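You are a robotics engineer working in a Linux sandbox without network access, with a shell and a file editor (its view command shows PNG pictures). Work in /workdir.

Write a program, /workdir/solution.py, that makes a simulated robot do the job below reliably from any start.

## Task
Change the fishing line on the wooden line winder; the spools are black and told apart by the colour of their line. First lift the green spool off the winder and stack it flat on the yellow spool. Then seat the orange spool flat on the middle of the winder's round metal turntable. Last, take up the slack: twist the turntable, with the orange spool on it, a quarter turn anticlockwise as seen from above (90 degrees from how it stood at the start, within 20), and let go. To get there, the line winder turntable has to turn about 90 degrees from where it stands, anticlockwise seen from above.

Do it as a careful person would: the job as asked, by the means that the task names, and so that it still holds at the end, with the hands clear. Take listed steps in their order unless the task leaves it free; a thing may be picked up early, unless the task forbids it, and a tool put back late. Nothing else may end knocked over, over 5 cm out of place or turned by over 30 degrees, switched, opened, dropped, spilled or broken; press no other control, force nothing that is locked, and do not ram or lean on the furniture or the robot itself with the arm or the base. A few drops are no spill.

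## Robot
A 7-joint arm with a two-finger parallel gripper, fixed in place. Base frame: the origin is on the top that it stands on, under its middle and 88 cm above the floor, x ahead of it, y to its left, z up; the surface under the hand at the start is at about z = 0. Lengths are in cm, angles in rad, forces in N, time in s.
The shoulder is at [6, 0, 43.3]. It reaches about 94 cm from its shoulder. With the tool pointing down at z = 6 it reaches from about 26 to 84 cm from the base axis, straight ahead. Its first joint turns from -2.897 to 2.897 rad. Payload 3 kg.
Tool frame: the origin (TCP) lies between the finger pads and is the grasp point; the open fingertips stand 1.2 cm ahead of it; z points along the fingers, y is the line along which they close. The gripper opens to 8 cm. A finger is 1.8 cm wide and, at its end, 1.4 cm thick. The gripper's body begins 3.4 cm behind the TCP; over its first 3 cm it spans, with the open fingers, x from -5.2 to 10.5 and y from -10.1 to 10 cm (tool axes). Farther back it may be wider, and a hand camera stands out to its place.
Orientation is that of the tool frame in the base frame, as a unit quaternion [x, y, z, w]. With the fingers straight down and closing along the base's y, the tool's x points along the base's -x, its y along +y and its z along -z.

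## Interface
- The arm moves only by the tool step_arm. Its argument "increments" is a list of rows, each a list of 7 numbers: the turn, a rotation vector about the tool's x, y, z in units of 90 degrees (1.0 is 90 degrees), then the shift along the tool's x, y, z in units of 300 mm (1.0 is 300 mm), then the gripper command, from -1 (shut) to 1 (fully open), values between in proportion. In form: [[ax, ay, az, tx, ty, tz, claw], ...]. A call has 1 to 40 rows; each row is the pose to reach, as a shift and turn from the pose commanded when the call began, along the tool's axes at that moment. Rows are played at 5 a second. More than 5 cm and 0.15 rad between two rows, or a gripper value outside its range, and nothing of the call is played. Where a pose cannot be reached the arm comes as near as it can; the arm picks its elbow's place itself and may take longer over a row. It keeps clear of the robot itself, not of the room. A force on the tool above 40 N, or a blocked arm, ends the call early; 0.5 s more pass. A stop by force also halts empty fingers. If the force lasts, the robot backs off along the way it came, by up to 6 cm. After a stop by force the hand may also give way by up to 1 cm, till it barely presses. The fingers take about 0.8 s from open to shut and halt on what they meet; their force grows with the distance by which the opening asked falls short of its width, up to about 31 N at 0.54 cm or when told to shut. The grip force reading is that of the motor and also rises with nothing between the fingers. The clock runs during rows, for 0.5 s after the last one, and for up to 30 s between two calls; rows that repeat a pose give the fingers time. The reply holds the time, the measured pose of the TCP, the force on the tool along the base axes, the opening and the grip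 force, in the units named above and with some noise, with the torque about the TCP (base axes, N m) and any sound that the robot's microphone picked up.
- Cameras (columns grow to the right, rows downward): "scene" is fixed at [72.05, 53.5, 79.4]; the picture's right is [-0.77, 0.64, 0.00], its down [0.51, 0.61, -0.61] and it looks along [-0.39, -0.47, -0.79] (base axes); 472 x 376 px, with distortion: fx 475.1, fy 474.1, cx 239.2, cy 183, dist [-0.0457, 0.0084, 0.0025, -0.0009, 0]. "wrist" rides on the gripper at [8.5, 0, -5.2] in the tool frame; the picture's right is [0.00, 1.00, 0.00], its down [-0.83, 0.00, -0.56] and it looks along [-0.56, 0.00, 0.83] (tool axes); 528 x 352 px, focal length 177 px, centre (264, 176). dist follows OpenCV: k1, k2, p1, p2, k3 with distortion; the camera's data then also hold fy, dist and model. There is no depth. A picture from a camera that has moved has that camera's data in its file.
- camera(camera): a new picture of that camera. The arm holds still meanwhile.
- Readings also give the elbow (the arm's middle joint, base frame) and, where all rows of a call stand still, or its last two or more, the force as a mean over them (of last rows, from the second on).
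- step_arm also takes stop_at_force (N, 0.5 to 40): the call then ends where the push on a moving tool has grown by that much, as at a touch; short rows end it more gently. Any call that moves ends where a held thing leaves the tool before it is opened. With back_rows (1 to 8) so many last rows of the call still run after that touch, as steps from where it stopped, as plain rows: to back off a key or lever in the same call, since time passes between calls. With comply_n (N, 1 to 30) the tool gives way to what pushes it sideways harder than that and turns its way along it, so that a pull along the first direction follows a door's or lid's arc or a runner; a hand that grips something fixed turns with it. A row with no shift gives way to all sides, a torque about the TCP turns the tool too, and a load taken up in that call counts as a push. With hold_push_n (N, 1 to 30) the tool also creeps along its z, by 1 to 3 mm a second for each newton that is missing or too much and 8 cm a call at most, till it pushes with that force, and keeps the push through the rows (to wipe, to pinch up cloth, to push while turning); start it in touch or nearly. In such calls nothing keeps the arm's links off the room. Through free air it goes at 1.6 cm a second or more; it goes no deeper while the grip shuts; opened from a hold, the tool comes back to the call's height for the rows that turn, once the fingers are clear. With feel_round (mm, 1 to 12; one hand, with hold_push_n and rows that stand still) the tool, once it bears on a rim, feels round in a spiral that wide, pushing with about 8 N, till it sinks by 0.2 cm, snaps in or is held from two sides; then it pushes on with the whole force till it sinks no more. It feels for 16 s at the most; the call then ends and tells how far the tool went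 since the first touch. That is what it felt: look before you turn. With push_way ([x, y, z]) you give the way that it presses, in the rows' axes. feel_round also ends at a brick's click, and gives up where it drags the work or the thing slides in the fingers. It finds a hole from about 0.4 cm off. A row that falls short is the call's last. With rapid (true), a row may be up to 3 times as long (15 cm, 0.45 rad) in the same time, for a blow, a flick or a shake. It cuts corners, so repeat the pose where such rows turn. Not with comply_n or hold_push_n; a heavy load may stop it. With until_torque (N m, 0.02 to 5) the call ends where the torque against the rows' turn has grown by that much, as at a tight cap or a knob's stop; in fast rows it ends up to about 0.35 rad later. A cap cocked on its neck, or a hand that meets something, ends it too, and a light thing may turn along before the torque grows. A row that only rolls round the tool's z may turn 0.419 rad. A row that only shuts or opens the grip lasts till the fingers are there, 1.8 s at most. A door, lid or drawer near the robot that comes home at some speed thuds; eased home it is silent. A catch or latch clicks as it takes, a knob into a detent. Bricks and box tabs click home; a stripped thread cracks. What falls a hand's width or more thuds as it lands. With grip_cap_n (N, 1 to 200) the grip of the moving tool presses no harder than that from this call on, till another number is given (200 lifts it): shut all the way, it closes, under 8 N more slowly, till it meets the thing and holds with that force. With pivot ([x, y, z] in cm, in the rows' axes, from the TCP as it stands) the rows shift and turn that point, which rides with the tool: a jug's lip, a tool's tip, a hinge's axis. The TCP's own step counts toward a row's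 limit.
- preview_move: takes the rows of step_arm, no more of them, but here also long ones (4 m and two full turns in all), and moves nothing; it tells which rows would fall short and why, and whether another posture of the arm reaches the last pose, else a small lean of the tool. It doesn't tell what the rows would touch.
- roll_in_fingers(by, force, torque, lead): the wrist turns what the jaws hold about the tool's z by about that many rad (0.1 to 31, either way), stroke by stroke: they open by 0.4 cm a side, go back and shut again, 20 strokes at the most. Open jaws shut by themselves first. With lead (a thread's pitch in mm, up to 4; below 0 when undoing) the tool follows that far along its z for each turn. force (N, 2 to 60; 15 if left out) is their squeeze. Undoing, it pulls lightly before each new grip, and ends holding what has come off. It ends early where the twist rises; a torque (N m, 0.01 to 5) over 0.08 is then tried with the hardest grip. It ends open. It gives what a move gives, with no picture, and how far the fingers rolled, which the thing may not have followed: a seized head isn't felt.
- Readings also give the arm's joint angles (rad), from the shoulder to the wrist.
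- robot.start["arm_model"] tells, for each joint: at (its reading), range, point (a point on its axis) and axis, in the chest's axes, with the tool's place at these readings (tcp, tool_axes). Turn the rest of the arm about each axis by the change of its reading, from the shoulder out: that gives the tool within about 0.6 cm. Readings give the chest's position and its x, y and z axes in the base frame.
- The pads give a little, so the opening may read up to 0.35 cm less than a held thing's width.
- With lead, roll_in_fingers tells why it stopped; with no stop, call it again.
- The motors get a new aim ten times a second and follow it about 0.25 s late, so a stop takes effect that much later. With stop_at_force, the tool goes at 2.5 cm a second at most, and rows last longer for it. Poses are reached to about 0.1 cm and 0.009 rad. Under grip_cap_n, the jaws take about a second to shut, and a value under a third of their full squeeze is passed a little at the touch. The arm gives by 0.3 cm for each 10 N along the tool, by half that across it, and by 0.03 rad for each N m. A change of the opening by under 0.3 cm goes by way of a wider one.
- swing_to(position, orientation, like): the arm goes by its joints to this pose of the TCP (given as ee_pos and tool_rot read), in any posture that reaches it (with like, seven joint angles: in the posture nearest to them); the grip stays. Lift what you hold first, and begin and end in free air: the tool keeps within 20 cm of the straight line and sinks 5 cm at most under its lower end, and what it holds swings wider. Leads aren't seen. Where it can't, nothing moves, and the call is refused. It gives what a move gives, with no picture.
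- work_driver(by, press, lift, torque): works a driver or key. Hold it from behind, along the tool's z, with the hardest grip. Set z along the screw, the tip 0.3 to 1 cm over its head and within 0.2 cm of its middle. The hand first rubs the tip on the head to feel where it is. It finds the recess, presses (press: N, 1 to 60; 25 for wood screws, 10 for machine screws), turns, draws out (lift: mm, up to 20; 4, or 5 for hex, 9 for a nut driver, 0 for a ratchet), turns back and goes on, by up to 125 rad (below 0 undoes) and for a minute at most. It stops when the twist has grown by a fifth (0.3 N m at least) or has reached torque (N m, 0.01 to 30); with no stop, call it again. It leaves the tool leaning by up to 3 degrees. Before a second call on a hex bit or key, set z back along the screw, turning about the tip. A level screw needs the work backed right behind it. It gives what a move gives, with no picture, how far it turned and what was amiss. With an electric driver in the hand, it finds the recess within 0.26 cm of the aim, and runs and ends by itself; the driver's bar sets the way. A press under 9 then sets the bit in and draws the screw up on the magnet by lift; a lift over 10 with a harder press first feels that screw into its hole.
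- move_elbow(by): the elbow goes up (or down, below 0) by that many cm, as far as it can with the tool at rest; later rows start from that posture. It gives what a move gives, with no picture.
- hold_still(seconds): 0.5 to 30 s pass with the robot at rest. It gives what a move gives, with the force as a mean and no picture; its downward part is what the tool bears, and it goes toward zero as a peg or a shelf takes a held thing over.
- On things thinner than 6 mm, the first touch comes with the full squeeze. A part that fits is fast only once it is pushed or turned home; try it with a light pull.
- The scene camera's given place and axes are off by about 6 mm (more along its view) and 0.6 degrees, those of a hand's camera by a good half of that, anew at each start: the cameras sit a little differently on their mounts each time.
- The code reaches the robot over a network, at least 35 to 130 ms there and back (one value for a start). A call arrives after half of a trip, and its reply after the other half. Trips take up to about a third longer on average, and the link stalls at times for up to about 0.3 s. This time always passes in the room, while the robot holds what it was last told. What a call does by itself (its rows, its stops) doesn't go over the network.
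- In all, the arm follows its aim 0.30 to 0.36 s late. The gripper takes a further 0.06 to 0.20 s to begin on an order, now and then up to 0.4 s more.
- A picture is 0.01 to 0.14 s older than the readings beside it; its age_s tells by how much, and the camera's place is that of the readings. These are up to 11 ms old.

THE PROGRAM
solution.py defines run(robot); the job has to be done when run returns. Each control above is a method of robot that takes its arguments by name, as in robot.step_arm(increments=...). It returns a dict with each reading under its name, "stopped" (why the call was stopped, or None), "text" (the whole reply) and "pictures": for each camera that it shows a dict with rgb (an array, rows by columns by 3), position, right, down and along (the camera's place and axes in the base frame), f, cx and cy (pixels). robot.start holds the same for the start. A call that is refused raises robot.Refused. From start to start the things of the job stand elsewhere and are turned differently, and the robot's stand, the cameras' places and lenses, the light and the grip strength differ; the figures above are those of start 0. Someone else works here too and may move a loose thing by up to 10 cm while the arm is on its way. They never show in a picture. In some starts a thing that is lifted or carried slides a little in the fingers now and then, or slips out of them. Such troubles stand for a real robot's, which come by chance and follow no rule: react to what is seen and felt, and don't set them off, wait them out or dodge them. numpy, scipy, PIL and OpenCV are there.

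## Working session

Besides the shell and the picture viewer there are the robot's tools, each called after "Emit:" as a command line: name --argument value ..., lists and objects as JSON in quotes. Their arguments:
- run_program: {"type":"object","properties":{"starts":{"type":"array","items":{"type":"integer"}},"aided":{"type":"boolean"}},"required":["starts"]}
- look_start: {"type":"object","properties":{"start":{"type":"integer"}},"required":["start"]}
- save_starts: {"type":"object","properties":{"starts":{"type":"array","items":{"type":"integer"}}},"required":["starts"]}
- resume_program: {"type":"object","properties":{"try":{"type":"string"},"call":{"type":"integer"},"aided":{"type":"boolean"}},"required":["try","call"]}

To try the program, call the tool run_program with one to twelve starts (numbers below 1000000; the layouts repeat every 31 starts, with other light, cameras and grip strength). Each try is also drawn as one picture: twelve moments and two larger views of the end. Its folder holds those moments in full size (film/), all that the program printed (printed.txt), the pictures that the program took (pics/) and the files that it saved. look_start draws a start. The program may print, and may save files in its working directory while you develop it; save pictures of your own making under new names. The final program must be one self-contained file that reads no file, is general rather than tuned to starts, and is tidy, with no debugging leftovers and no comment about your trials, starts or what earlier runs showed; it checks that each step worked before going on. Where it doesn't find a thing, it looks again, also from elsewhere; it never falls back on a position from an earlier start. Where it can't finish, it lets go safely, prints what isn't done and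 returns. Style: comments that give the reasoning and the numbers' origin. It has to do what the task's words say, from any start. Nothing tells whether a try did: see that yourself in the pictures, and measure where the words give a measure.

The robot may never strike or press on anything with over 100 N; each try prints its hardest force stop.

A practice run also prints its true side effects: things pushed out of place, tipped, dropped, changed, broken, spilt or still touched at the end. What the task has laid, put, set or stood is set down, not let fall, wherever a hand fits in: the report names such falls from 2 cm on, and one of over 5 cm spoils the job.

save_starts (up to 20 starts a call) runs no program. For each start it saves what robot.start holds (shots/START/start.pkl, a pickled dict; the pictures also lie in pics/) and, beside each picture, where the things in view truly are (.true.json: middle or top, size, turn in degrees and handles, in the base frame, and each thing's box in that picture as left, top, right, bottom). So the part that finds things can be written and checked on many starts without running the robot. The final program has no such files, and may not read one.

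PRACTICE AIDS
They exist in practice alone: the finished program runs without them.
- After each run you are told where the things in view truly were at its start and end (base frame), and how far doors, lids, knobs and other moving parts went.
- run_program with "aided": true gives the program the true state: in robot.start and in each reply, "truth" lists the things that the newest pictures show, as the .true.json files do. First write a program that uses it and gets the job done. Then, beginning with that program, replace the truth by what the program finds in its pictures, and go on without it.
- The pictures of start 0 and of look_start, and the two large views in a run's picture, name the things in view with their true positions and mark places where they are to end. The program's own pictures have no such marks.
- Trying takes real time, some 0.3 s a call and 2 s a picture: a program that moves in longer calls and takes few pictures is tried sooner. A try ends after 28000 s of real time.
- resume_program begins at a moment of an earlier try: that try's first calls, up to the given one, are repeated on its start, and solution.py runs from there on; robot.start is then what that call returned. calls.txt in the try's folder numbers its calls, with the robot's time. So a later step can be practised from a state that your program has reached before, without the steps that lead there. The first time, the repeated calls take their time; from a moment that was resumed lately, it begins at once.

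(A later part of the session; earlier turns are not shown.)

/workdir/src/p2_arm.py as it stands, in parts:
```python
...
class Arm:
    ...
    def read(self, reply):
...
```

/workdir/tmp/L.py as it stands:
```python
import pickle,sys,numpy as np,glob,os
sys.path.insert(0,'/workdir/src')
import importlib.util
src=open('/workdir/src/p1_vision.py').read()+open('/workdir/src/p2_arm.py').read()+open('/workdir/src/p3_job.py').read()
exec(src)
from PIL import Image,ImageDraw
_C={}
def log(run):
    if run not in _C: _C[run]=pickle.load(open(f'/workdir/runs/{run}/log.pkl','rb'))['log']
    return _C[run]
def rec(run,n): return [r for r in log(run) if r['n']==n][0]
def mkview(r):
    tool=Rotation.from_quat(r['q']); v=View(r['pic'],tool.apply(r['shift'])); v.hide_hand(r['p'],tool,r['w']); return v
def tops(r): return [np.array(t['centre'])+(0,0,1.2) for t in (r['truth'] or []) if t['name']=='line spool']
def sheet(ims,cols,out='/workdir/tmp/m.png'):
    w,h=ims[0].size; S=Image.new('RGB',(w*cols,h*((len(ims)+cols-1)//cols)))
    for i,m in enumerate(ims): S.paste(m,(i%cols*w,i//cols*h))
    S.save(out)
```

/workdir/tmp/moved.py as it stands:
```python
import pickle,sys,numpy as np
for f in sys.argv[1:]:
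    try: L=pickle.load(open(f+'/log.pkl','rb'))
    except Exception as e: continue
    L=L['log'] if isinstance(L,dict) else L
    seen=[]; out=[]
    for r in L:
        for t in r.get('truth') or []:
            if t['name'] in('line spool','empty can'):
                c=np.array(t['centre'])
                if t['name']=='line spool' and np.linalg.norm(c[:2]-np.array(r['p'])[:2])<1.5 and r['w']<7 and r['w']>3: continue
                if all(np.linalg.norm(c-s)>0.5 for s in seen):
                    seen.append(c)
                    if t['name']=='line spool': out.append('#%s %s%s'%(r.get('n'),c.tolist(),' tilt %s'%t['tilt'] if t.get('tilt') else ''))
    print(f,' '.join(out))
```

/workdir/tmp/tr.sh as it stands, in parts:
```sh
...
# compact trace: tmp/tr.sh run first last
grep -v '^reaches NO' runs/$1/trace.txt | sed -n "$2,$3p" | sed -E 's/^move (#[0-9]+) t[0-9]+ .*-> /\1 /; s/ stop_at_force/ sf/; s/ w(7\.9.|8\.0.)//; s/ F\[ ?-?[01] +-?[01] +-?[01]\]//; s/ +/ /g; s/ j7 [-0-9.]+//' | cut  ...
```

```bash
cd /workdir; for r in 48 35 50; do echo == $r; n=$(grep -n DROP runs/028_start$r/trace.txt | head -1 | cut -d: -f1); sed -n "$((n+4)),$((n+32))p" runs/028_start$r/trace.txt | sed -E 's/^move (#[0-9]+) t[0-9]+ .*-> /\1 /; s/would fall short: //' | cut -c1-150; done
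```

```text
== 48
#65 (-3.8 31.5 8.9 431) w7.99 F[0 1 0] L-0 W-31 j5 -0.1 j7 -2.5 step
#68 (-1.3 35.4 15.2 417) w7.99 F[0 0 1] L1 W-29 j5 0.1 j7 -2.5 
#72 (1.1 29.5 14.8 337) w7.99 F[ 0 -1  0] L3 W-30 j5 0.5 j7 -1.4 
#76 (-5.9 26.9 15.0 247) w7.99 F[ 0 -1  1] L-7 W-23 j5 -1.0 j7 1.5 
find_fallen #77 [-6.68 29.23  2.37] tilt 23 dir -164 truth [([-6.8, 29.3, 2.4], 23)]
reaches NO (-7.1 29.1 3.6 384) row 4 (row 4: the arm would meet the robot's body; short by 3.3 cm and 0.0 rad; no clear pos
reaches NO (-7.1 29.1 3.6 384) row 6 (row 6: the arm would meet the robot's body; short by 3.3 cm and 0.0 rad; no clear pos
reaches NO (-7.1 29.1 3.6 374) row 4 (row 4: the arm would meet the robot's body; short by 3.2 cm and 0.0 rad; no clear pos
reaches NO (-7.1 29.1 3.6 374) row 6 (row 6: the arm would meet the robot's body; short by 3.4 cm and 0.0 rad; no clear pos
reaches NO (-7.1 29.1 3.6 364) row 4 (row 4: the arm would meet the robot's body; short by 3.2 cm and 0.0 rad; no clear pos
reaches NO (-7.1 29.1 3.6 364) row 6 (row 6: the arm would meet the robot's body; short by 3.4 cm and 0.0 rad; no clear pos
reaches NO (-7.1 29.1 3.6 204) row 2 (row 2: the arm would meet the robot's body; short by 3.5 cm and 0.0 rad; no clear pos
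reaches NO (-7.1 29.1 3.6 204) row 4 (row 4: the arm would meet the robot's body; short by 3.5 cm and 0.0 rad; no clear pos
retrieve [] raised Blocked('the fallen spool is out of reach')
reaches NO (-8.9 24.8 15.0 243) row 1 (row 1: the arm would meet the robot's body; short by 1.4 cm and 0.035 rad; no clear p
reaches NO (-8.9 24.8 15.0 243) row 3 (row 3: the arm would meet the robot's body; short by 6.7 cm and 0.0 rad; no clear pos
lean_to -0.5 -> -6.7 W-23
#90 (-8.0 24.4 15.1 253) w7.99 F[0 1 0] L-6 W-25 j5 -1.1 j7 1.6 
lean_to 6.1 -> -6.1 W-25
#94 (-1.8 27.9 14.9 343) w7.99 F[ 0  0 -1] L-8 W-21 j5 -1.1 j7 -0.2 
lean_to -1.0 -> -7.6 W-21
#98 (-3.8 24.9 15.0 303) w7.99 F[-1  0  0] L-5 W-24 j5 -1.1 j7 0.5 
find_fallen #99 [-6.64 29.27  2.42] tilt 23 dir -158 truth [([-6.8, 29.3, 2.4], 23)]
reaches NO (-7.0 29.1 3.6 394) row 3 (row 3: the arm would meet the robot's body; short by 3.3 cm and 0.0 rad; no clear pos
reaches NO (-7.0 29.1 3.6 394) row 5 (row 5: the arm would meet the robot's body; short by 3.1 cm and 0.0 rad; no clear pos
reaches NO (-7.0 29.1 3.6 384) row 3 (row 3: the arm would meet the robot's body; short by 3.4 cm and 0.0 rad; no clear pos
reaches NO (-7.0 29.1 3.6 384) row 5 (row 5: the arm would meet the robot's body; short by 3.1 cm and 0.0 rad; no clear pos
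reaches NO (-7.0 29.1 3.6 374) row 3 (row 3: the arm would meet the robot's body; short by 3.4 cm and 0.0 rad; no clear pos
reaches NO (-7.0 29.1 3.6 374) row 5 (row 5: the arm would meet the robot's body; short by 3.1 cm and 0.0 rad; no clear pos
== 35
#65 (24.5 18.9 9.1 356) w8.00 F[ 0  0 -1] L-1 W-25 j5 0.3 j7 -2.5 step
#68 (29.3 17.8 14.8 345) w8.00 F[-1  0  0] L4 W-29 j5 0.7 j7 -2.7 
reaches NO (22.5 14.4 15.0 245) row 2 (row 2: joint 4 at its end (1 is at the shoulder); short by 0.6 cm and 0.052 rad; anot
reaches NO (22.5 14.4 15.0 245) row 2, 3, 4 (row 2: the arm would meet the robot's body; short by 1.7 cm and 0.384 rad; anot
reaches NO (22.5 14.4 15.0 245) row 2 (row 2: joint 4 at its end (1 is at the shoulder); short by 0.7 cm and 0.052 rad; anot
reaches NO (22.5 14.4 15.0 245) row 3 (row 3: joint 4 at its end (1 is at the shoulder); short by 0.4 cm and 0.052 rad; anot
reaches NO (22.5 14.4 15.0 245) row 3 (row 3: joint 4 at its end (1 is at the shoulder); short by 0.6 cm and 0.105 rad; anot
reaches NO (22.5 14.4 15.0 245) row 2 (row 2: joint 4 at its end (1 is at the shoulder); short by 0.7 cm and 0.035 rad; anot
reaches NO (22.5 14.4 15.0 245) row 3 (row 3: joint 4 at its end (1 is at the shoulder); short by 0.7 cm and 0.105 rad; anot
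reaches NO (22.5 14.4 15.0 245) row 3 (row 3: joint 4 at its end (1 is at the shoulder); short by 1.1 cm and 0.0 rad; anothe
reaches NO (22.5 14.4 15.0 245) row 3 (row 3: joint 4 at its end (1 is at the shoulder); short by 1.0 cm and 0.0 rad; anothe
reaches NO (22.5 14.4 15.0 245) row 2 (row 2: joint 4 at its end (1 is at the shoulder); short by 0.7 cm and 0.035 rad; anot
reaches NO (22.5 14.4 15.0 245) row 3 (row 3: joint 4 at its end (1 is at the shoulder); short by 0.6 cm and 0.052 rad; anot
reaches NO (22.5 14.4 15.0 245) row 2 (row 2: joint 4 at its end (1 is at the shoulder); short by 0.8 cm and 0.035 rad; anot
reaches NO (22.5 14.4 15.0 245) row 3 (row 3: joint 4 at its end (1 is at the shoulder); short by 0.7 cm and 0.035 rad; anot
reaches NO (22.5 14.4 15.0 245) row 3 (row 3: joint 4 at its end (1 is at the shoulder); short by 0.9 cm and 0.105 rad; anot
reaches NO (22.5 14.4 15.0 245) row 3 (row 3: joint 4 at its end (1 is at the shoulder); short by 1.0 cm and 0.0 rad; anothe
reaches NO (22.5 14.4 15.0 245) row 3 (row 3: joint 4 at its end (1 is at the shoulder); short by 0.9 cm and 0.0 rad; anothe
reaches NO (22.5 14.4 15.0 245) row 2 (row 2: joint 4 at its end (1 is at the shoulder); short by 0.8 cm and 0.052 rad; anot
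reaches NO (22.5 14.4 15.0 245) row 3 (row 3: joint 4 at its end (1 is at the shoulder); short by 0.9 cm and 0.087 rad; anot
reaches NO (22.5 14.4 15.0 245) row 3 (row 3: joint 4 at its end (1 is at the shoulder); short by 1.2 cm and 0.0 rad; anothe
reaches NO (22.5 14.4 15.0 245) row 3 (row 3: joint 4 at its end (1 is at the shoulder); short by 0.9 cm and 0.105 rad; anot
reaches NO (22.5 14.4 15.0 245) row 3 (row 3: joint 4 at its end (1 is at the shoulder); short by 1.7 cm and 0.0 rad; anothe
reaches NO (22.5 14.4 15.0 245) row 4 (row 4: joint 4 at its end (1 is at the shoulder); short by 1.5 cm and 0.0 rad; anothe
reaches NO (22.5 14.4 15.0 245) row 3 (row 3: joint 4 at its end (1 is at the shoulder); short by 0.6 cm and 0.052 rad; anot
reaches NO (22.5 14.4 15.0 245) row 3 (row 3: joint 4 at its end (1 is at the shoulder); short by 0.7 cm and 0.035 rad; anot
reaches NO (22.5 14.4 15.0 245) row 4 (row 4: joint 4 at its end (1 is at the shoulder); short by 1.4 cm and 0.0 rad; anothe
reaches NO (22.5 14.4 15.0 245) row 4 (row 4: joint 4 at its end (1 is at the shoulder); short by 1.8 cm and 0.0 rad; anothe
reaches NO (22.5 14.4 15.0 245) row 3 (row 3: joint 4 at its end (1 is at the shoulder); short by 0.8 cm and 0.052 rad; anot
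== 50
#64 (25.6 26.8 9.0 239) w8.00 F[ 0 -1  0] L-5 W-31 j5 1.9 j7 -1.9 step
lean_to 16.3 -> -4.6 W-31
#67 (23.4 22.2 15.0 243) w8.00 F[0 0 1] L-6 W-28 j5 2.1 j7 -2.2 
reaches NO (30.1 24.6 15.0 333) row 2 (row 2: joint 6, 7 at its end (1 is at the shoulder); short by 0.9 cm and 0.192 rad; a
reaches NO (30.1 24.6 15.0 333) row 3, 4 (row 3: joint 6, 7 at its end (1 is at the shoulder); short by 0.8 cm and 0.262 rad
reaches NO (30.4 25.4 15.0 343) row 2 (row 2: joint 6, 7 at its end (1 is at the shoulder); short by 1.6 cm and 0.349 rad; a
reaches NO (30.4 25.4 15.0 343) row 3, 4 (row 3: joint 6, 7 at its end (1 is at the shoulder); short by 1.0 cm and 0.454 rad
reaches NO (30.6 26.3 15.0 353) row 2 (row 2: joint 6, 7 at its end (1 is at the shoulder); short by 2.3 cm and 0.524 rad; a
reaches NO (30.6 26.3 15.0 353) row 3, 4 (row 3: joint 6, 7 at its end (1 is at the shoulder); short by 1.1 cm and 0.611 rad
reaches NO (30.6 27.2 15.0 363) row 3 (row 3: joint 6, 7 at its end (1 is at the shoulder); short by 2.9 cm and 0.681 rad; a
reaches NO (30.6 27.2 15.0 363) row 3, 4, 5 (row 3: joint 6, 7 at its end (1 is at the shoulder); short by 0.2 cm and 0.105 
reaches NO (30.1 24.6 15.0 333) row 2 (row 2: joint 6, 7 at its end (1 is at the shoulder); short by 0.9 cm and 0.192 rad; a
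reaches NO (30.1 24.6 15.0 333) row 3, 4 (row 3: joint 6, 7 at its end (1 is at the shoulder); short by 0.8 cm and 0.262 rad
reaches NO (30.4 25.4 15.0 343) row 2 (row 2: joint 6, 7 at its end (1 is at the shoulder); short by 1.6 cm and 0.349 rad; a
reaches NO (30.4 25.4 15.0 343) row 3, 4 (row 3: joint 6, 7 at its end (1 is at the shoulder); short by 1.0 cm and 0.454 rad
reaches NO (30.6 26.3 15.0 353) row 2 (row 2: joint 6, 7 at its end (1 is at the shoulder); short by 2.3 cm and 0.524 rad; a
reaches NO (30.6 26.3 15.0 353) row 3, 4 (row 3: joint 6, 7 at its end (1 is at the shoulder); short by 1.1 cm and 0.611 rad
reaches NO (30.6 27.2 15.0 363) row 3 (row 3: joint 6, 7 at its end (1 is at the shoulder); short by 2.9 cm and 0.681 rad; a
reaches NO (30.6 27.2 15.0 363) row 3, 4, 5 (row 3: joint 6, 7 at its end (1 is at the shoulder); short by 0.2 cm and 0.105 
lean_to 16.0 -> -6.1 W-28
#87 (21.0 24.9 15.1 203) w8.00 F[0 0 0] L-4 W-32 j5 2.3 j7 -1.5 
lean_to 16.0 -> -4.5 W-32
#91 (20.8 28.2 14.9 163) w8.00 F[-1  0  0] L-3 W-34 j5 2.5 j7 -1.1 
lean_to 16.4 -> -3.4 W-34
#95 (22.8 36.0 14.9 168) w8.00 F[0 0 0] L-6 W-34 j5 2.5 j7 -1.2 
lean_to 22.3 -> -5.7 W-34
#99 (25.6 30.3 15.1 248) w8.00 F[0 0 0] L-8 W-28 j5 2.2 j7 -2.4 
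reaches NO (32.2 33.1 15.0 338) row 2 (row 2: joint 6, 7 at its end (1 is at the shoulder); short by 2.5 cm and 0.524 rad; a
reaches NO (32.2 33.1 15.0 338) row 3, 4 (row 3: joint 6, 7 at its end (1 is at the shoulder); short by 2.6 cm and 0.524 rad
```

```bash
cd /workdir && n=$(grep -n DROP runs/028_start50/trace.txt | head -1 | cut -d: -f1); sed -n "$((n-14)),$((n))p" runs/028_start50/trace.txt | sed -E 's/would fall short: //' | cut -c1-190; echo; grep -v '^reaches NO' runs/028_start50/trace.txt | tail -14 | cut -c1-180; echo == 35;  grep -v '^reaches NO' runs/028_start35/trace.txt | tail -22 | sed -E 's/^move (#[0-9]+) t[0-9]+ .*-> /\1 /' | cut -c1-160; grep '^reaches NO' runs/028_start35/trace.txt | tail -5 | cut -c1-170
```

```text
move #41 t52 (58.8 5.6 10.5 135) (60.6 3.2 13.0 135) -> (60.5 3.2 12.9 135) w7.99 F[0 0 0] L11 W-24 j5 0.7 j7 0.4 
measure_turntable True seat [57.37  6.48  2.3 ] phase 15 shift [ 0.27 -0.07 -0.59]
lean_to 17.4 -> 16.3 W-29
move #47 t60 (58.9 7.8 10.5 201) (57.3 4.4 8.0 267) -> (57.3 4.4 8.0 267) w7.99 F[1 0 0] L8 W-22 j5 0.7 j7 -1.9 stop_at_force
look #48 green[57.38  6.46  4.7 ] e[ 0.08  0.06 -0.  ] yellow[25.77 22.99  2.4 ] e[ 0.27 -0.11  0.  ]
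move #49 t63 (57.4 6.5 6.7 267) (57.4 6.5 4.3 267) -> (57.4 6.5 4.4 267) w7.99 F[-1  0  0] L8 W-22 j5 0.8 j7 -1.9 stop_at_force
set_grip -1 w6.18
move #51 t66 (57.4 6.5 6.6 267) -> (57.4 6.5 6.6 267) w6.18 F[ 0  0 -1] L9 W-23 j5 0.7 j7 -1.9 step
move #54 t69 (48.2 17.1 6.6 267) -> (48.3 17.0 6.7 266) w6.18 F[0 0 0] L8 W-29 j5 0.8 j7 -1.7 
move #56 t72 (37.0 20.0 6.7 253) (25.8 23.0 6.6 239) -> (25.7 23.0 6.4 239) w6.18 F[0 0 0] L-7 W-27 j5 1.2 j7 -1.3 
look #57 yellow[25.57 23.08  2.4 ] e[ 0.07 -0.02  0.  ] green[25.98 22.82  6.27] e[ 0.28 -0.08  0.07]
move #58 t74 (25.6 26.8 6.6 239) -> (25.6 26.8 6.6 239) w6.18 F[1 0 0] L-2 W-33 j5 1.7 j7 -1.7 
set_grip 1 w7.95
move #60 t77 (25.6 26.8 9.0 239) -> (25.6 26.8 9.0 239) w7.95 F[-1  0  0] L-4 W-31 j5 1.9 j7 -1.9 
DROP

find_fallen #113 [27.55 34.76  1.28] tilt 179 dir -44 truth [([27.4, 34.8, 1.2], 180)]
workplace None
lean_to 16.0 -> -6.7 W-28
move #116 t109 (29.3 30.2 15.0 288) (27.5 34.8 15.0 288) (27.5 34.8 8.0 288) -> (27.4 34.8 8.0 288) w8.00 F[ 0 -1  0] L-5 W-33 j5 2.3 j7 -3.2 
move #117 t112 (27.5 34.8 4.7 288) (27.5 34.8 2.4 288) -> (27.6 34.7 2.4 288) w8.00 F[0 0 1] L-4 W-35 j5 2.2 j7 -3.1 stop_at_force
set_grip -1 w6.22
move #119 t116 (27.6 34.7 6.6 288) -> (27.6 34.7 6.6 288) w6.22 F[0 0 0] L-5 W-33 j5 2.3 j7 -3.2 step
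workplace None
retrieve [] raised Stuck('there is no room to right the fallen spool')
move #122 t122 (27.6 34.7 1.5 288) -> (27.6 34.8 2.4 288) w6.19 F[0 0 0] L-3 W-35 j5 2.3 j7 -3.1 TOUCH stop_at_force
set_grip 1 w8.00
move #124 t125 (27.6 34.8 8.0 288) -> (27.6 34.8 8.0 288) w8.00 F[0 0 0] L-5 W-33 j5 2.3 j7 -3.2 step
lean_to 16.0 -> -5.4 W-33
set_grip 1 w8.00
== 35
#59 (24.5 18.9 6.7 356) w6.24 F[ 0 -1 -1] L-2 W-25 j5 0.3 j7 -2.6 
set_grip 1 w8.01
#61 (24.5 19.0 9.1 356) w8.01 F[0 0 1] L-1 W-26 j5 0.3 j7 -2.5 
DROP
set_grip -1 w0.00
stack_green [] raised Slipped()
set_grip 1 w8.00
#65 (24.5 18.9 9.1 356) w8.00 F[ 0  0 -1] L-1 W-25 j5 0.3 j7 -2.5 step
#68 (29.3 17.8 14.8 345) w8.00 F[-1  0  0] L4 W-29 j5 0.7 j7 -2.7 
#109 (19.5 18.5 15.1 185) w8.00 F[1 1 0] L10 W-38 j5 1.5 j7 -0.2 
#113 (25.0 13.8 15.1 275) w8.00 F[0 0 1] L16 W-41 j5 1.6 j7 -2.1 
find_fallen #114 [26.74 20.62  3.09] tilt 92 dir 98 truth [([26.8, 20.5, 3.2], 90)]
#117 (26.8 21.7 8.5 276) w8.00 F[0 0 0] L23 W-50 j5 1.8 j7 -2.1 stop_at_force
#118 (26.5 21.8 3.7 276) w8.00 F[1 0 0] L25 W-52 j5 1.9 j7 -2.2 stop_at_force
set_grip -1 w6.24
#120 (26.4 21.7 6.5 276) w6.24 F[-1  0  0] L24 W-51 j5 1.9 j7 -2.1 step
workplace None
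retrieve [] raised Stuck('there is no room to right the fallen spool')
#121 (26.5 21.7 3.7 276) w6.24 F[0 0 0] L25 W-52 j5 2.0 j7 -2.2 TOUCH stop_at_force
set_grip 1 w8.00
#123 (26.6 21.8 8.0 276) w8.00 F[1 0 1] L23 W-49 j5 1.8 j7 -2.1 step
#125 (30.5 26.4 23.9 276) w8.00 F[0 0 1] L18 W-45 j5 1.0 j7 -1.5 
reaches NO (20.5 16.1 15.0 215) would fall short: row 5 (row 5: joint 4 at its end (1 is at the shoulder); short by 1.3 cm and 0.0 rad; anothe
reaches NO (20.0 16.8 15.0 205) would fall short: row 3 (row 3: joint 4 at its end (1 is at the shoulder); short by 0.9 cm and 0.209 rad; anot
reaches NO (20.0 16.8 15.0 205) would fall short: row 5 (row 5: joint 4 at its end (1 is at the shoulder); short by 1.1 cm and 0.0 rad; anothe
reaches NO (19.7 17.6 15.0 195) would fall short: row 3 (row 3: joint 4 at its end (1 is at the shoulder); short by 0.3 cm and 0.052 rad; anot
reaches NO (19.7 17.6 15.0 195) would fall short: row 5 (row 5: joint 4 at its end (1 is at the shoulder); short by 0.9 cm and 0.0 rad; anothe
```

```bash
cd /workdir && grep -v '^reaches NO' runs/022_start19/trace.txt | sed -E 's/^move (#[0-9]+) t[0-9]+ .*-> /\1 /' | grep -E '^#|lean' | sed -n 20,42p | cut -c1-120; python tmp/moved.py runs/028_start34 runs/028_start55 2>&1 | tail -20
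```

```text
#41 (60.5 3.1 13.1 136) w7.99 F[0 0 0] L10 W-24 j5 0.7 j7 0.4 
lean_to 17.3 -> 16.4 W-30
#47 (57.2 4.3 8.0 266) w7.99 F[-1  0 -1] L9 W-23 j5 0.7 j7 -1.9 
#49 (57.4 6.5 4.4 266) w7.99 F[0 0 0] L8 W-22 j5 0.7 j7 -1.9 stop_at_force
#51 (57.4 6.4 6.5 266) w6.21 F[ 0  0 -1] L8 W-23 j5 0.7 j7 -1.9 step
#54 (48.0 17.0 6.5 266) w6.21 F[-1  0  0] L7 W-29 j5 0.8 j7 -1.7 
#56 (25.6 22.6 6.7 239) w6.21 F[0 0 0] L-7 W-27 j5 1.2 j7 -1.3 
#60 (25.5 23.2 6.6 239) w6.21 F[-1  0 -1] L-6 W-28 j5 1.2 j7 -1.3 
#62 (25.6 23.1 6.6 239) w6.21 F[0 0 0] L-6 W-28 j5 1.2 j7 -1.3 
#63 (25.6 23.2 4.5 239) w6.21 F[-1  0  0] L-7 W-27 j5 1.1 j7 -1.2 TOUCH stop_at_force
#66 (25.8 23.2 8.2 239) w7.99 F[ 1 -1  0] L-2 W-32 j5 1.3 j7 -1.3 step
#69 (24.2 21.5 7.9 229) w7.99 F[ 0 -1  0] L-7 W-27 j5 1.1 j7 -1.0 
#73 (24.5 21.7 8.0 229) w7.99 F[0 1 0] L-6 W-28 j5 1.2 j7 -1.1 
#77 (45.4 30.2 8.3 229) w7.99 F[0 0 0] L7 W-35 j5 0.6 j7 -0.6 
#79 (46.3 31.9 1.8 229) w7.99 F[0 0 1] L6 W-35 j5 0.6 j7 -0.7 stop_at_force
#81 (46.2 31.8 6.6 229) w6.25 F[ 0  0 -1] L7 W-36 j5 0.6 j7 -0.6 step
#84 (47.9 16.9 6.7 227) w6.25 F[-1  0 -1] L5 W-28 j5 0.6 j7 -0.9 
#86 (57.2 6.3 6.5 227) w6.25 F[ 0  0 -1] L6 W-21 j5 0.6 j7 -1.1 
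#88 (57.2 6.3 6.6 227) w6.25 F[ 0  0 -1] L6 W-21 j5 0.6 j7 -1.1 
#89 (57.2 6.3 4.1 227) w6.25 F[0 0 0] L6 W-20 j5 0.6 j7 -1.1 TOUCH stop_at_force
#92 (57.2 6.5 8.0 227) w7.98 F[-1  1  0] L7 W-22 j5 0.6 j7 -1.1 step
#95 (57.4 4.5 8.0 267) w7.98 F[-1  1  0] L4 W-19 j5 0.4 j7 -1.7 
#99 (57.2 4.3 7.9 266) w7.98 F[-1  0  0] L4 W-19 j5 0.4 j7 -1.7 
runs/028_start34 #4 [57.3, 6.4, 3.5] #4 [25.4, 25.7, 1.2] #4 [44.5, 22.1, 1.2] #73 [51.4, 21.1, 3.2] tilt 90 #125 [54.2, 28.6, 1.2] #144 [48.8, 30.5, 1.2] #174 [50.7, 12.9, 3.2] tilt 90 #218 [54.0, 32.7, 1.2] #250 [51.7, 12.2, 2.5] tilt 27 #280 [54.6, 32.0, 1.2] #312 [25.4, 25.6, 3.6]
runs/028_start55 #4 [53.7, 9.9, 3.5] #4 [23.8, 25.1, 1.2] #4 [48.5, 22.2, 1.2] #95 [36.0, 27.0, 3.2] tilt 90 #95 [28.4, 27.2, 1.2] #149 [37.7, 33.6, 1.2] #189 [28.5, 27.1, 3.6] #211 [46.5, 20.0, 1.2] #259 [48.4, 15.3, 2.7] tilt 31 #291 [43.0, 22.0, 1.2] #316 [48.0, 17.3, 2.1] tilt 17 #356 [42.3, 21.7, 1.2]
```

```bash
cd /workdir && python - <<'EOF'
exec(open('/workdir/tmp/L.py').read())
for r in log('028_start34'):
    c=[t['centre'] for t in r['truth'] or [] if t['name']=='empty can' and abs(t['centre'][0]-67.7)<1]
    if c: print(r['n'],c[0],end='; ')
EOF
echo; grep -v '^reaches NO' runs/028_start34/trace.txt | sed -E 's/^move (#[0-9]+) t[0-9]+ .*-> /\1 /' | awk '/DROP/{c++} c==1' | grep -v ' P' | head -32 | cut -c1-130; echo == 37; grep -v '^reaches NO' runs/028_start37/trace.txt | sed -E 's/^move (#[0-9]+) t[0-9]+ .*-> /\1 /' | grep -B6 -A3 'met something' | cut -c1-150; echo == 45;  grep -v '^reaches NO' runs/028_start45/trace.txt | sed -E 's/^move (#[0-9]+) t[0-9]+ .*-> /\1 /' | grep -B14 'could not be brought' | cut -c1-150
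```

```text
4 [67.5, 31.5, 5.8]; 6 [67.5, 31.5, 5.8]; 8 [67.5, 31.5, 5.8]; 10 [67.5, 31.5, 5.8]; 12 [67.5, 31.5, 5.8]; 14 [67.5, 31.5, 5.8]; 16 [67.5, 31.5, 5.8]; 18 [67.5, 31.5, 5.8]; 20 [67.5, 31.5, 5.8]; 22 [67.5, 31.5, 5.8]; 24 [67.5, 31.5, 5.8]; 26 [67.5, 31.5, 5.8]; 31 [67.5, 31.5, 5.8]; 35 [67.5, 31.5, 5.8]; 39 [67.5, 31.5, 5.8]; 42 [67.5, 31.5, 5.8]; 43 [67.5, 31.5, 5.8]; 49 [67.5, 31.5, 5.8]; 56 [67.5, 31.5, 5.8]; 73 [67.5, 31.5, 5.8]; 79 [67.5, 31.5, 5.8]; 83 [67.5, 31.5, 5.8]; 87 [67.5, 31.5, 5.8]; 91 [67.5, 31.5, 5.8]; 97 [67.5, 31.5, 5.8]; 125 [67.7, 31.6, 5.8]; 129 [67.7, 31.6, 5.8]; 133 [67.7, 31.6, 5.8]; 144 [67.7, 31.6, 5.8]; 148 [67.7, 31.6, 5.8]; 152 [67.7, 31.6, 5.8]; 174 [67.7, 31.6, 5.8]; 180 [67.7, 31.6, 5.8]; 184 [67.7, 31.6, 5.8]; 218 [67.7, 31.6, 5.8]; 222 [67.7, 31.6, 5.8]; 226 [67.7, 31.6, 5.8]; 250 [67.7, 31.6, 5.8]; 256 [67.7, 31.6, 5.8]; 260 [67.7, 31.6, 5.8]; 280 [67.9, 31.6, 5.8]; 284 [67.9, 31.6, 5.8]; 288 [67.9, 31.6, 5.8]; 298 [67.9, 31.6, 5.8]; 302 [67.9, 31.6, 5.8]; 305 [67.9, 31.6, 5.8]; 312 [67.9, 31.6, 5.8]; 316 [67.9, 31.6, 5.8]; 325 [67.9, 31.6, 5.8]; 328 [67.9, 31.6, 5.8]; 334 [67.9, 31.6, 5.8]; 338 [67.9, 31.6, 5.8]; 342 [67.9, 31.6, 5.8]; 345 [67.9, 31.6, 5.8]; 347 [67.9, 31.6, 5.8]; 349 [67.9, 31.6, 5.8]; 351 [67.9, 31.6, 5.8]; 353 [67.9, 31.6, 5.8]; 355 [67.9, 31.6, 5.8]; 357 [67.9, 31.6, 5.8]; 361 [67.9, 31.6, 5.8]; 365 [67.9, 31.6, 5.8]; 371 [67.9, 31.6, 5.8]; 
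DROP
set_grip -1 w0.01
stack_green [] raised Slipped()
set_grip 1 w7.98
#69 (52.5 11.3 8.9 267) w7.98 F[0 0 0] L7 W-26 j5 0.7 j7 -1.8 step
#72 (52.5 13.5 15.2 271) w7.98 F[0 0 0] L7 W-28 j5 0.5 j7 -1.7 
#76 (48.0 17.0 14.8 271) w7.98 F[0 0 0] L6 W-30 j5 0.5 j7 -1.6 
#78 (47.4 18.1 15.1 181) w7.98 F[0 0 0] L11 W-35 j5 0.8 j7 -0.2 
#82 (48.7 15.1 15.0 221) w7.98 F[0 1 0] L9 W-32 j5 0.7 j7 -0.9 
#86 (47.9 17.6 15.1 225) w7.98 F[0 1 0] L8 W-33 j5 0.6 j7 -0.9 
#90 (55.0 17.7 15.0 315) w7.98 F[0 1 0] L5 W-27 j5 0.3 j7 -2.2 
#96 (51.8 16.1 14.9 274) w7.98 F[0 1 0] L6 W-29 j5 0.5 j7 -1.7 
find_fallen #97 [51.4  21.09  3.13] tilt 91 dir 178 truth [([51.4, 21.1, 3.2], 90)]
#100 (50.2 21.3 8.8 355) w7.98 F[0 0 1] L2 W-26 j5 0.2 j7 -2.8 
#101 (50.4 21.0 3.7 355) w7.98 F[-1  0  1] L2 W-24 j5 0.2 j7 -2.8 stop_at_force
set_grip -1 w6.23
#103 (50.3 21.1 6.6 355) w6.23 F[ 0  0 -1] L2 W-25 j5 0.2 j7 -2.8 step
workplace (54.4 31.9 6.6 273)
#108 (54.4 31.8 6.6 273) w6.23 F[-1  1 -1] L8 W-34 j5 0.6 j7 -1.5 stop_at_force
set_grip 1 w8.02
#121 (54.2 31.9 8.0 273) w8.02 F[0 0 0] L8 W-34 j5 0.6 j7 -1.4 
retrieve green
#124 (54.6 26.8 14.9 273) w8.02 F[0 0 0] L8 W-33 j5 0.5 j7 -1.5 
#128 (49.4 31.6 15.0 183) w8.02 F[0 1 0] L13 W-41 j5 0.8 j7 0.0 
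#132 (50.4 34.9 15.0 143) w8.02 F[ 0  0 -1] L15 W-44 j5 0.9 j7 0.7 
find_fallen #133 [54.23 28.48  1.23] tilt 1 dir -5 truth [([54.2, 28.6, 1.2], 0)]
#136 (53.9 28.3 8.1 160) w8.02 F[-1  0  0] L15 W-40 j5 1.0 j7 0.2 
#137 (54.3 28.6 2.2 160) w8.02 F[0 0 0] L15 W-39 j5 1.1 j7 0.2 stop_at_force
set_grip -1 w0.01
set_grip 1 w7.99
#140 (54.4 28.6 7.8 160) w7.99 F[0 0 0] L15 W-40 j5 1.0 j7 0.2 step
retrieve [] raised Blocked('the fingers did not close on the spool')
== 37
#119 (8.1 44.5 15.1 332) w7.96 F[ 0 -1  0] L6 W-35 j5 0.5 j7 -1.5 
#123 (5.8 42.0 15.0 293) w7.96 F[0 0 0] L7 W-37 j5 0.7 j7 -0.9 
find_fallen #124 [ 8.02 46.44  1.23] tilt 3 dir -88 truth [([8.0, 46.4, 1.2], 0)]
#127 (8.1 46.5 8.0 297) w7.96 F[ 0  0 -1] L9 W-38 j5 0.8 j7 -1.1 
#128 (8.0 46.4 3.6 297) w7.96 F[0 0 0] L8 W-37 j5 0.9 j7 -1.2 TOUCH stop_at_force
#129 (8.1 46.3 6.1 297) w7.96 F[ 0 -1  0] L8 W-37 j5 0.8 j7 -1.2 
retrieve [] raised Blocked('the hand met something')
#132 (10.2 42.1 15.0 297) w7.96 F[ 0 -1  0] L7 W-35 j5 0.6 j7 -1.0 
#136 (3.6 44.2 15.0 207) w7.96 F[0 1 0] L13 W-43 j5 0.9 j7 0.5 
#140 (12.3 48.5 15.0 387) w7.96 F[0 0 0] L4 W-30 j5 0.3 j7 -2.4 
== 45
search yellow
#267 (24.9 -4.9 6.6 136) w6.12 F[0 0 0] L9 W-39 j5 2.6 j7 -1.8 stop_at_force
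look #268 orange[ 51.56 -16.93   2.4 ] e[-0.24 -0.23  0.  ] yellow[25.06 -4.76  2.4 ] e[0.06 0.14 0.  ] green[25.01 -5.55  6.08] e[ 0.11 -0.55 -0.12]
lean_to 16.0 -> 16.5 W-48
#273 (24.9 -4.1 6.7 136) w6.12 F[1 1 0] L16 W-48 j5 2.3 j7 -1.3 stop_at_force
look #274 orange[ 51.56 -16.93   2.4 ] e[-0.24 -0.23  0.  ] yellow[25.04 -4.78  2.4 ] e[0.04 0.12 0.  ] green[25.24 -4.28  5.95] e[ 0.34 -0.08 -0.25]
#277 (24.8 -4.6 6.5 136) w6.12 F[ 0 -1 -1] L17 W-48 j5 2.3 j7 -1.3 stop_at_force
look #278 orange[ 51.56 -16.93   2.4 ] e[-0.24 -0.23  0.  ] yellow[25.51 -5.27  2.4 ] e[ 0.51 -0.37  0.  ] green[24.86 -5.25  6.06] e[ 0.16 -0.55 -0.0
#281 (25.5 -4.5 6.6 134) w6.12 F[0 0 0] L16 W-47 j5 2.3 j7 -1.3 stop_at_force
look #282 orange[ 51.56 -16.93   2.4 ] e[-0.24 -0.23  0.  ] yellow[25.09 -4.78  2.4 ] e[0.09 0.12 0.  ] green[25.82 -4.78  5.89] e[ 0.42 -0.08 -0.31]
#285 (24.7 -4.6 6.6 135) w6.12 F[1 0 0] L16 W-48 j5 2.3 j7 -1.3 stop_at_force
look #286 orange[ 51.56 -16.93   2.4 ] e[-0.24 -0.23  0.  ] yellow[25.62 -5.14  2.4 ] e[ 0.62 -0.24  0.  ] green[24.78 -5.25  6.07] e[ 0.18 -0.55 -0.1
#289 (25.5 -4.5 6.6 135) w6.12 F[-1  0  0] L16 W-47 j5 2.3 j7 -1.3 stop_at_force
look #290 orange[ 51.56 -16.93   2.4 ] e[-0.24 -0.23  0.  ] yellow[24.98 -4.89  2.4 ] e[-0.02  0.01  0.  ] green[25.76 -4.71  5.97] e[ 0.36 -0.11 -0.2
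stack_green [] raised Blocked('the spool could not be brought onto its place')
```

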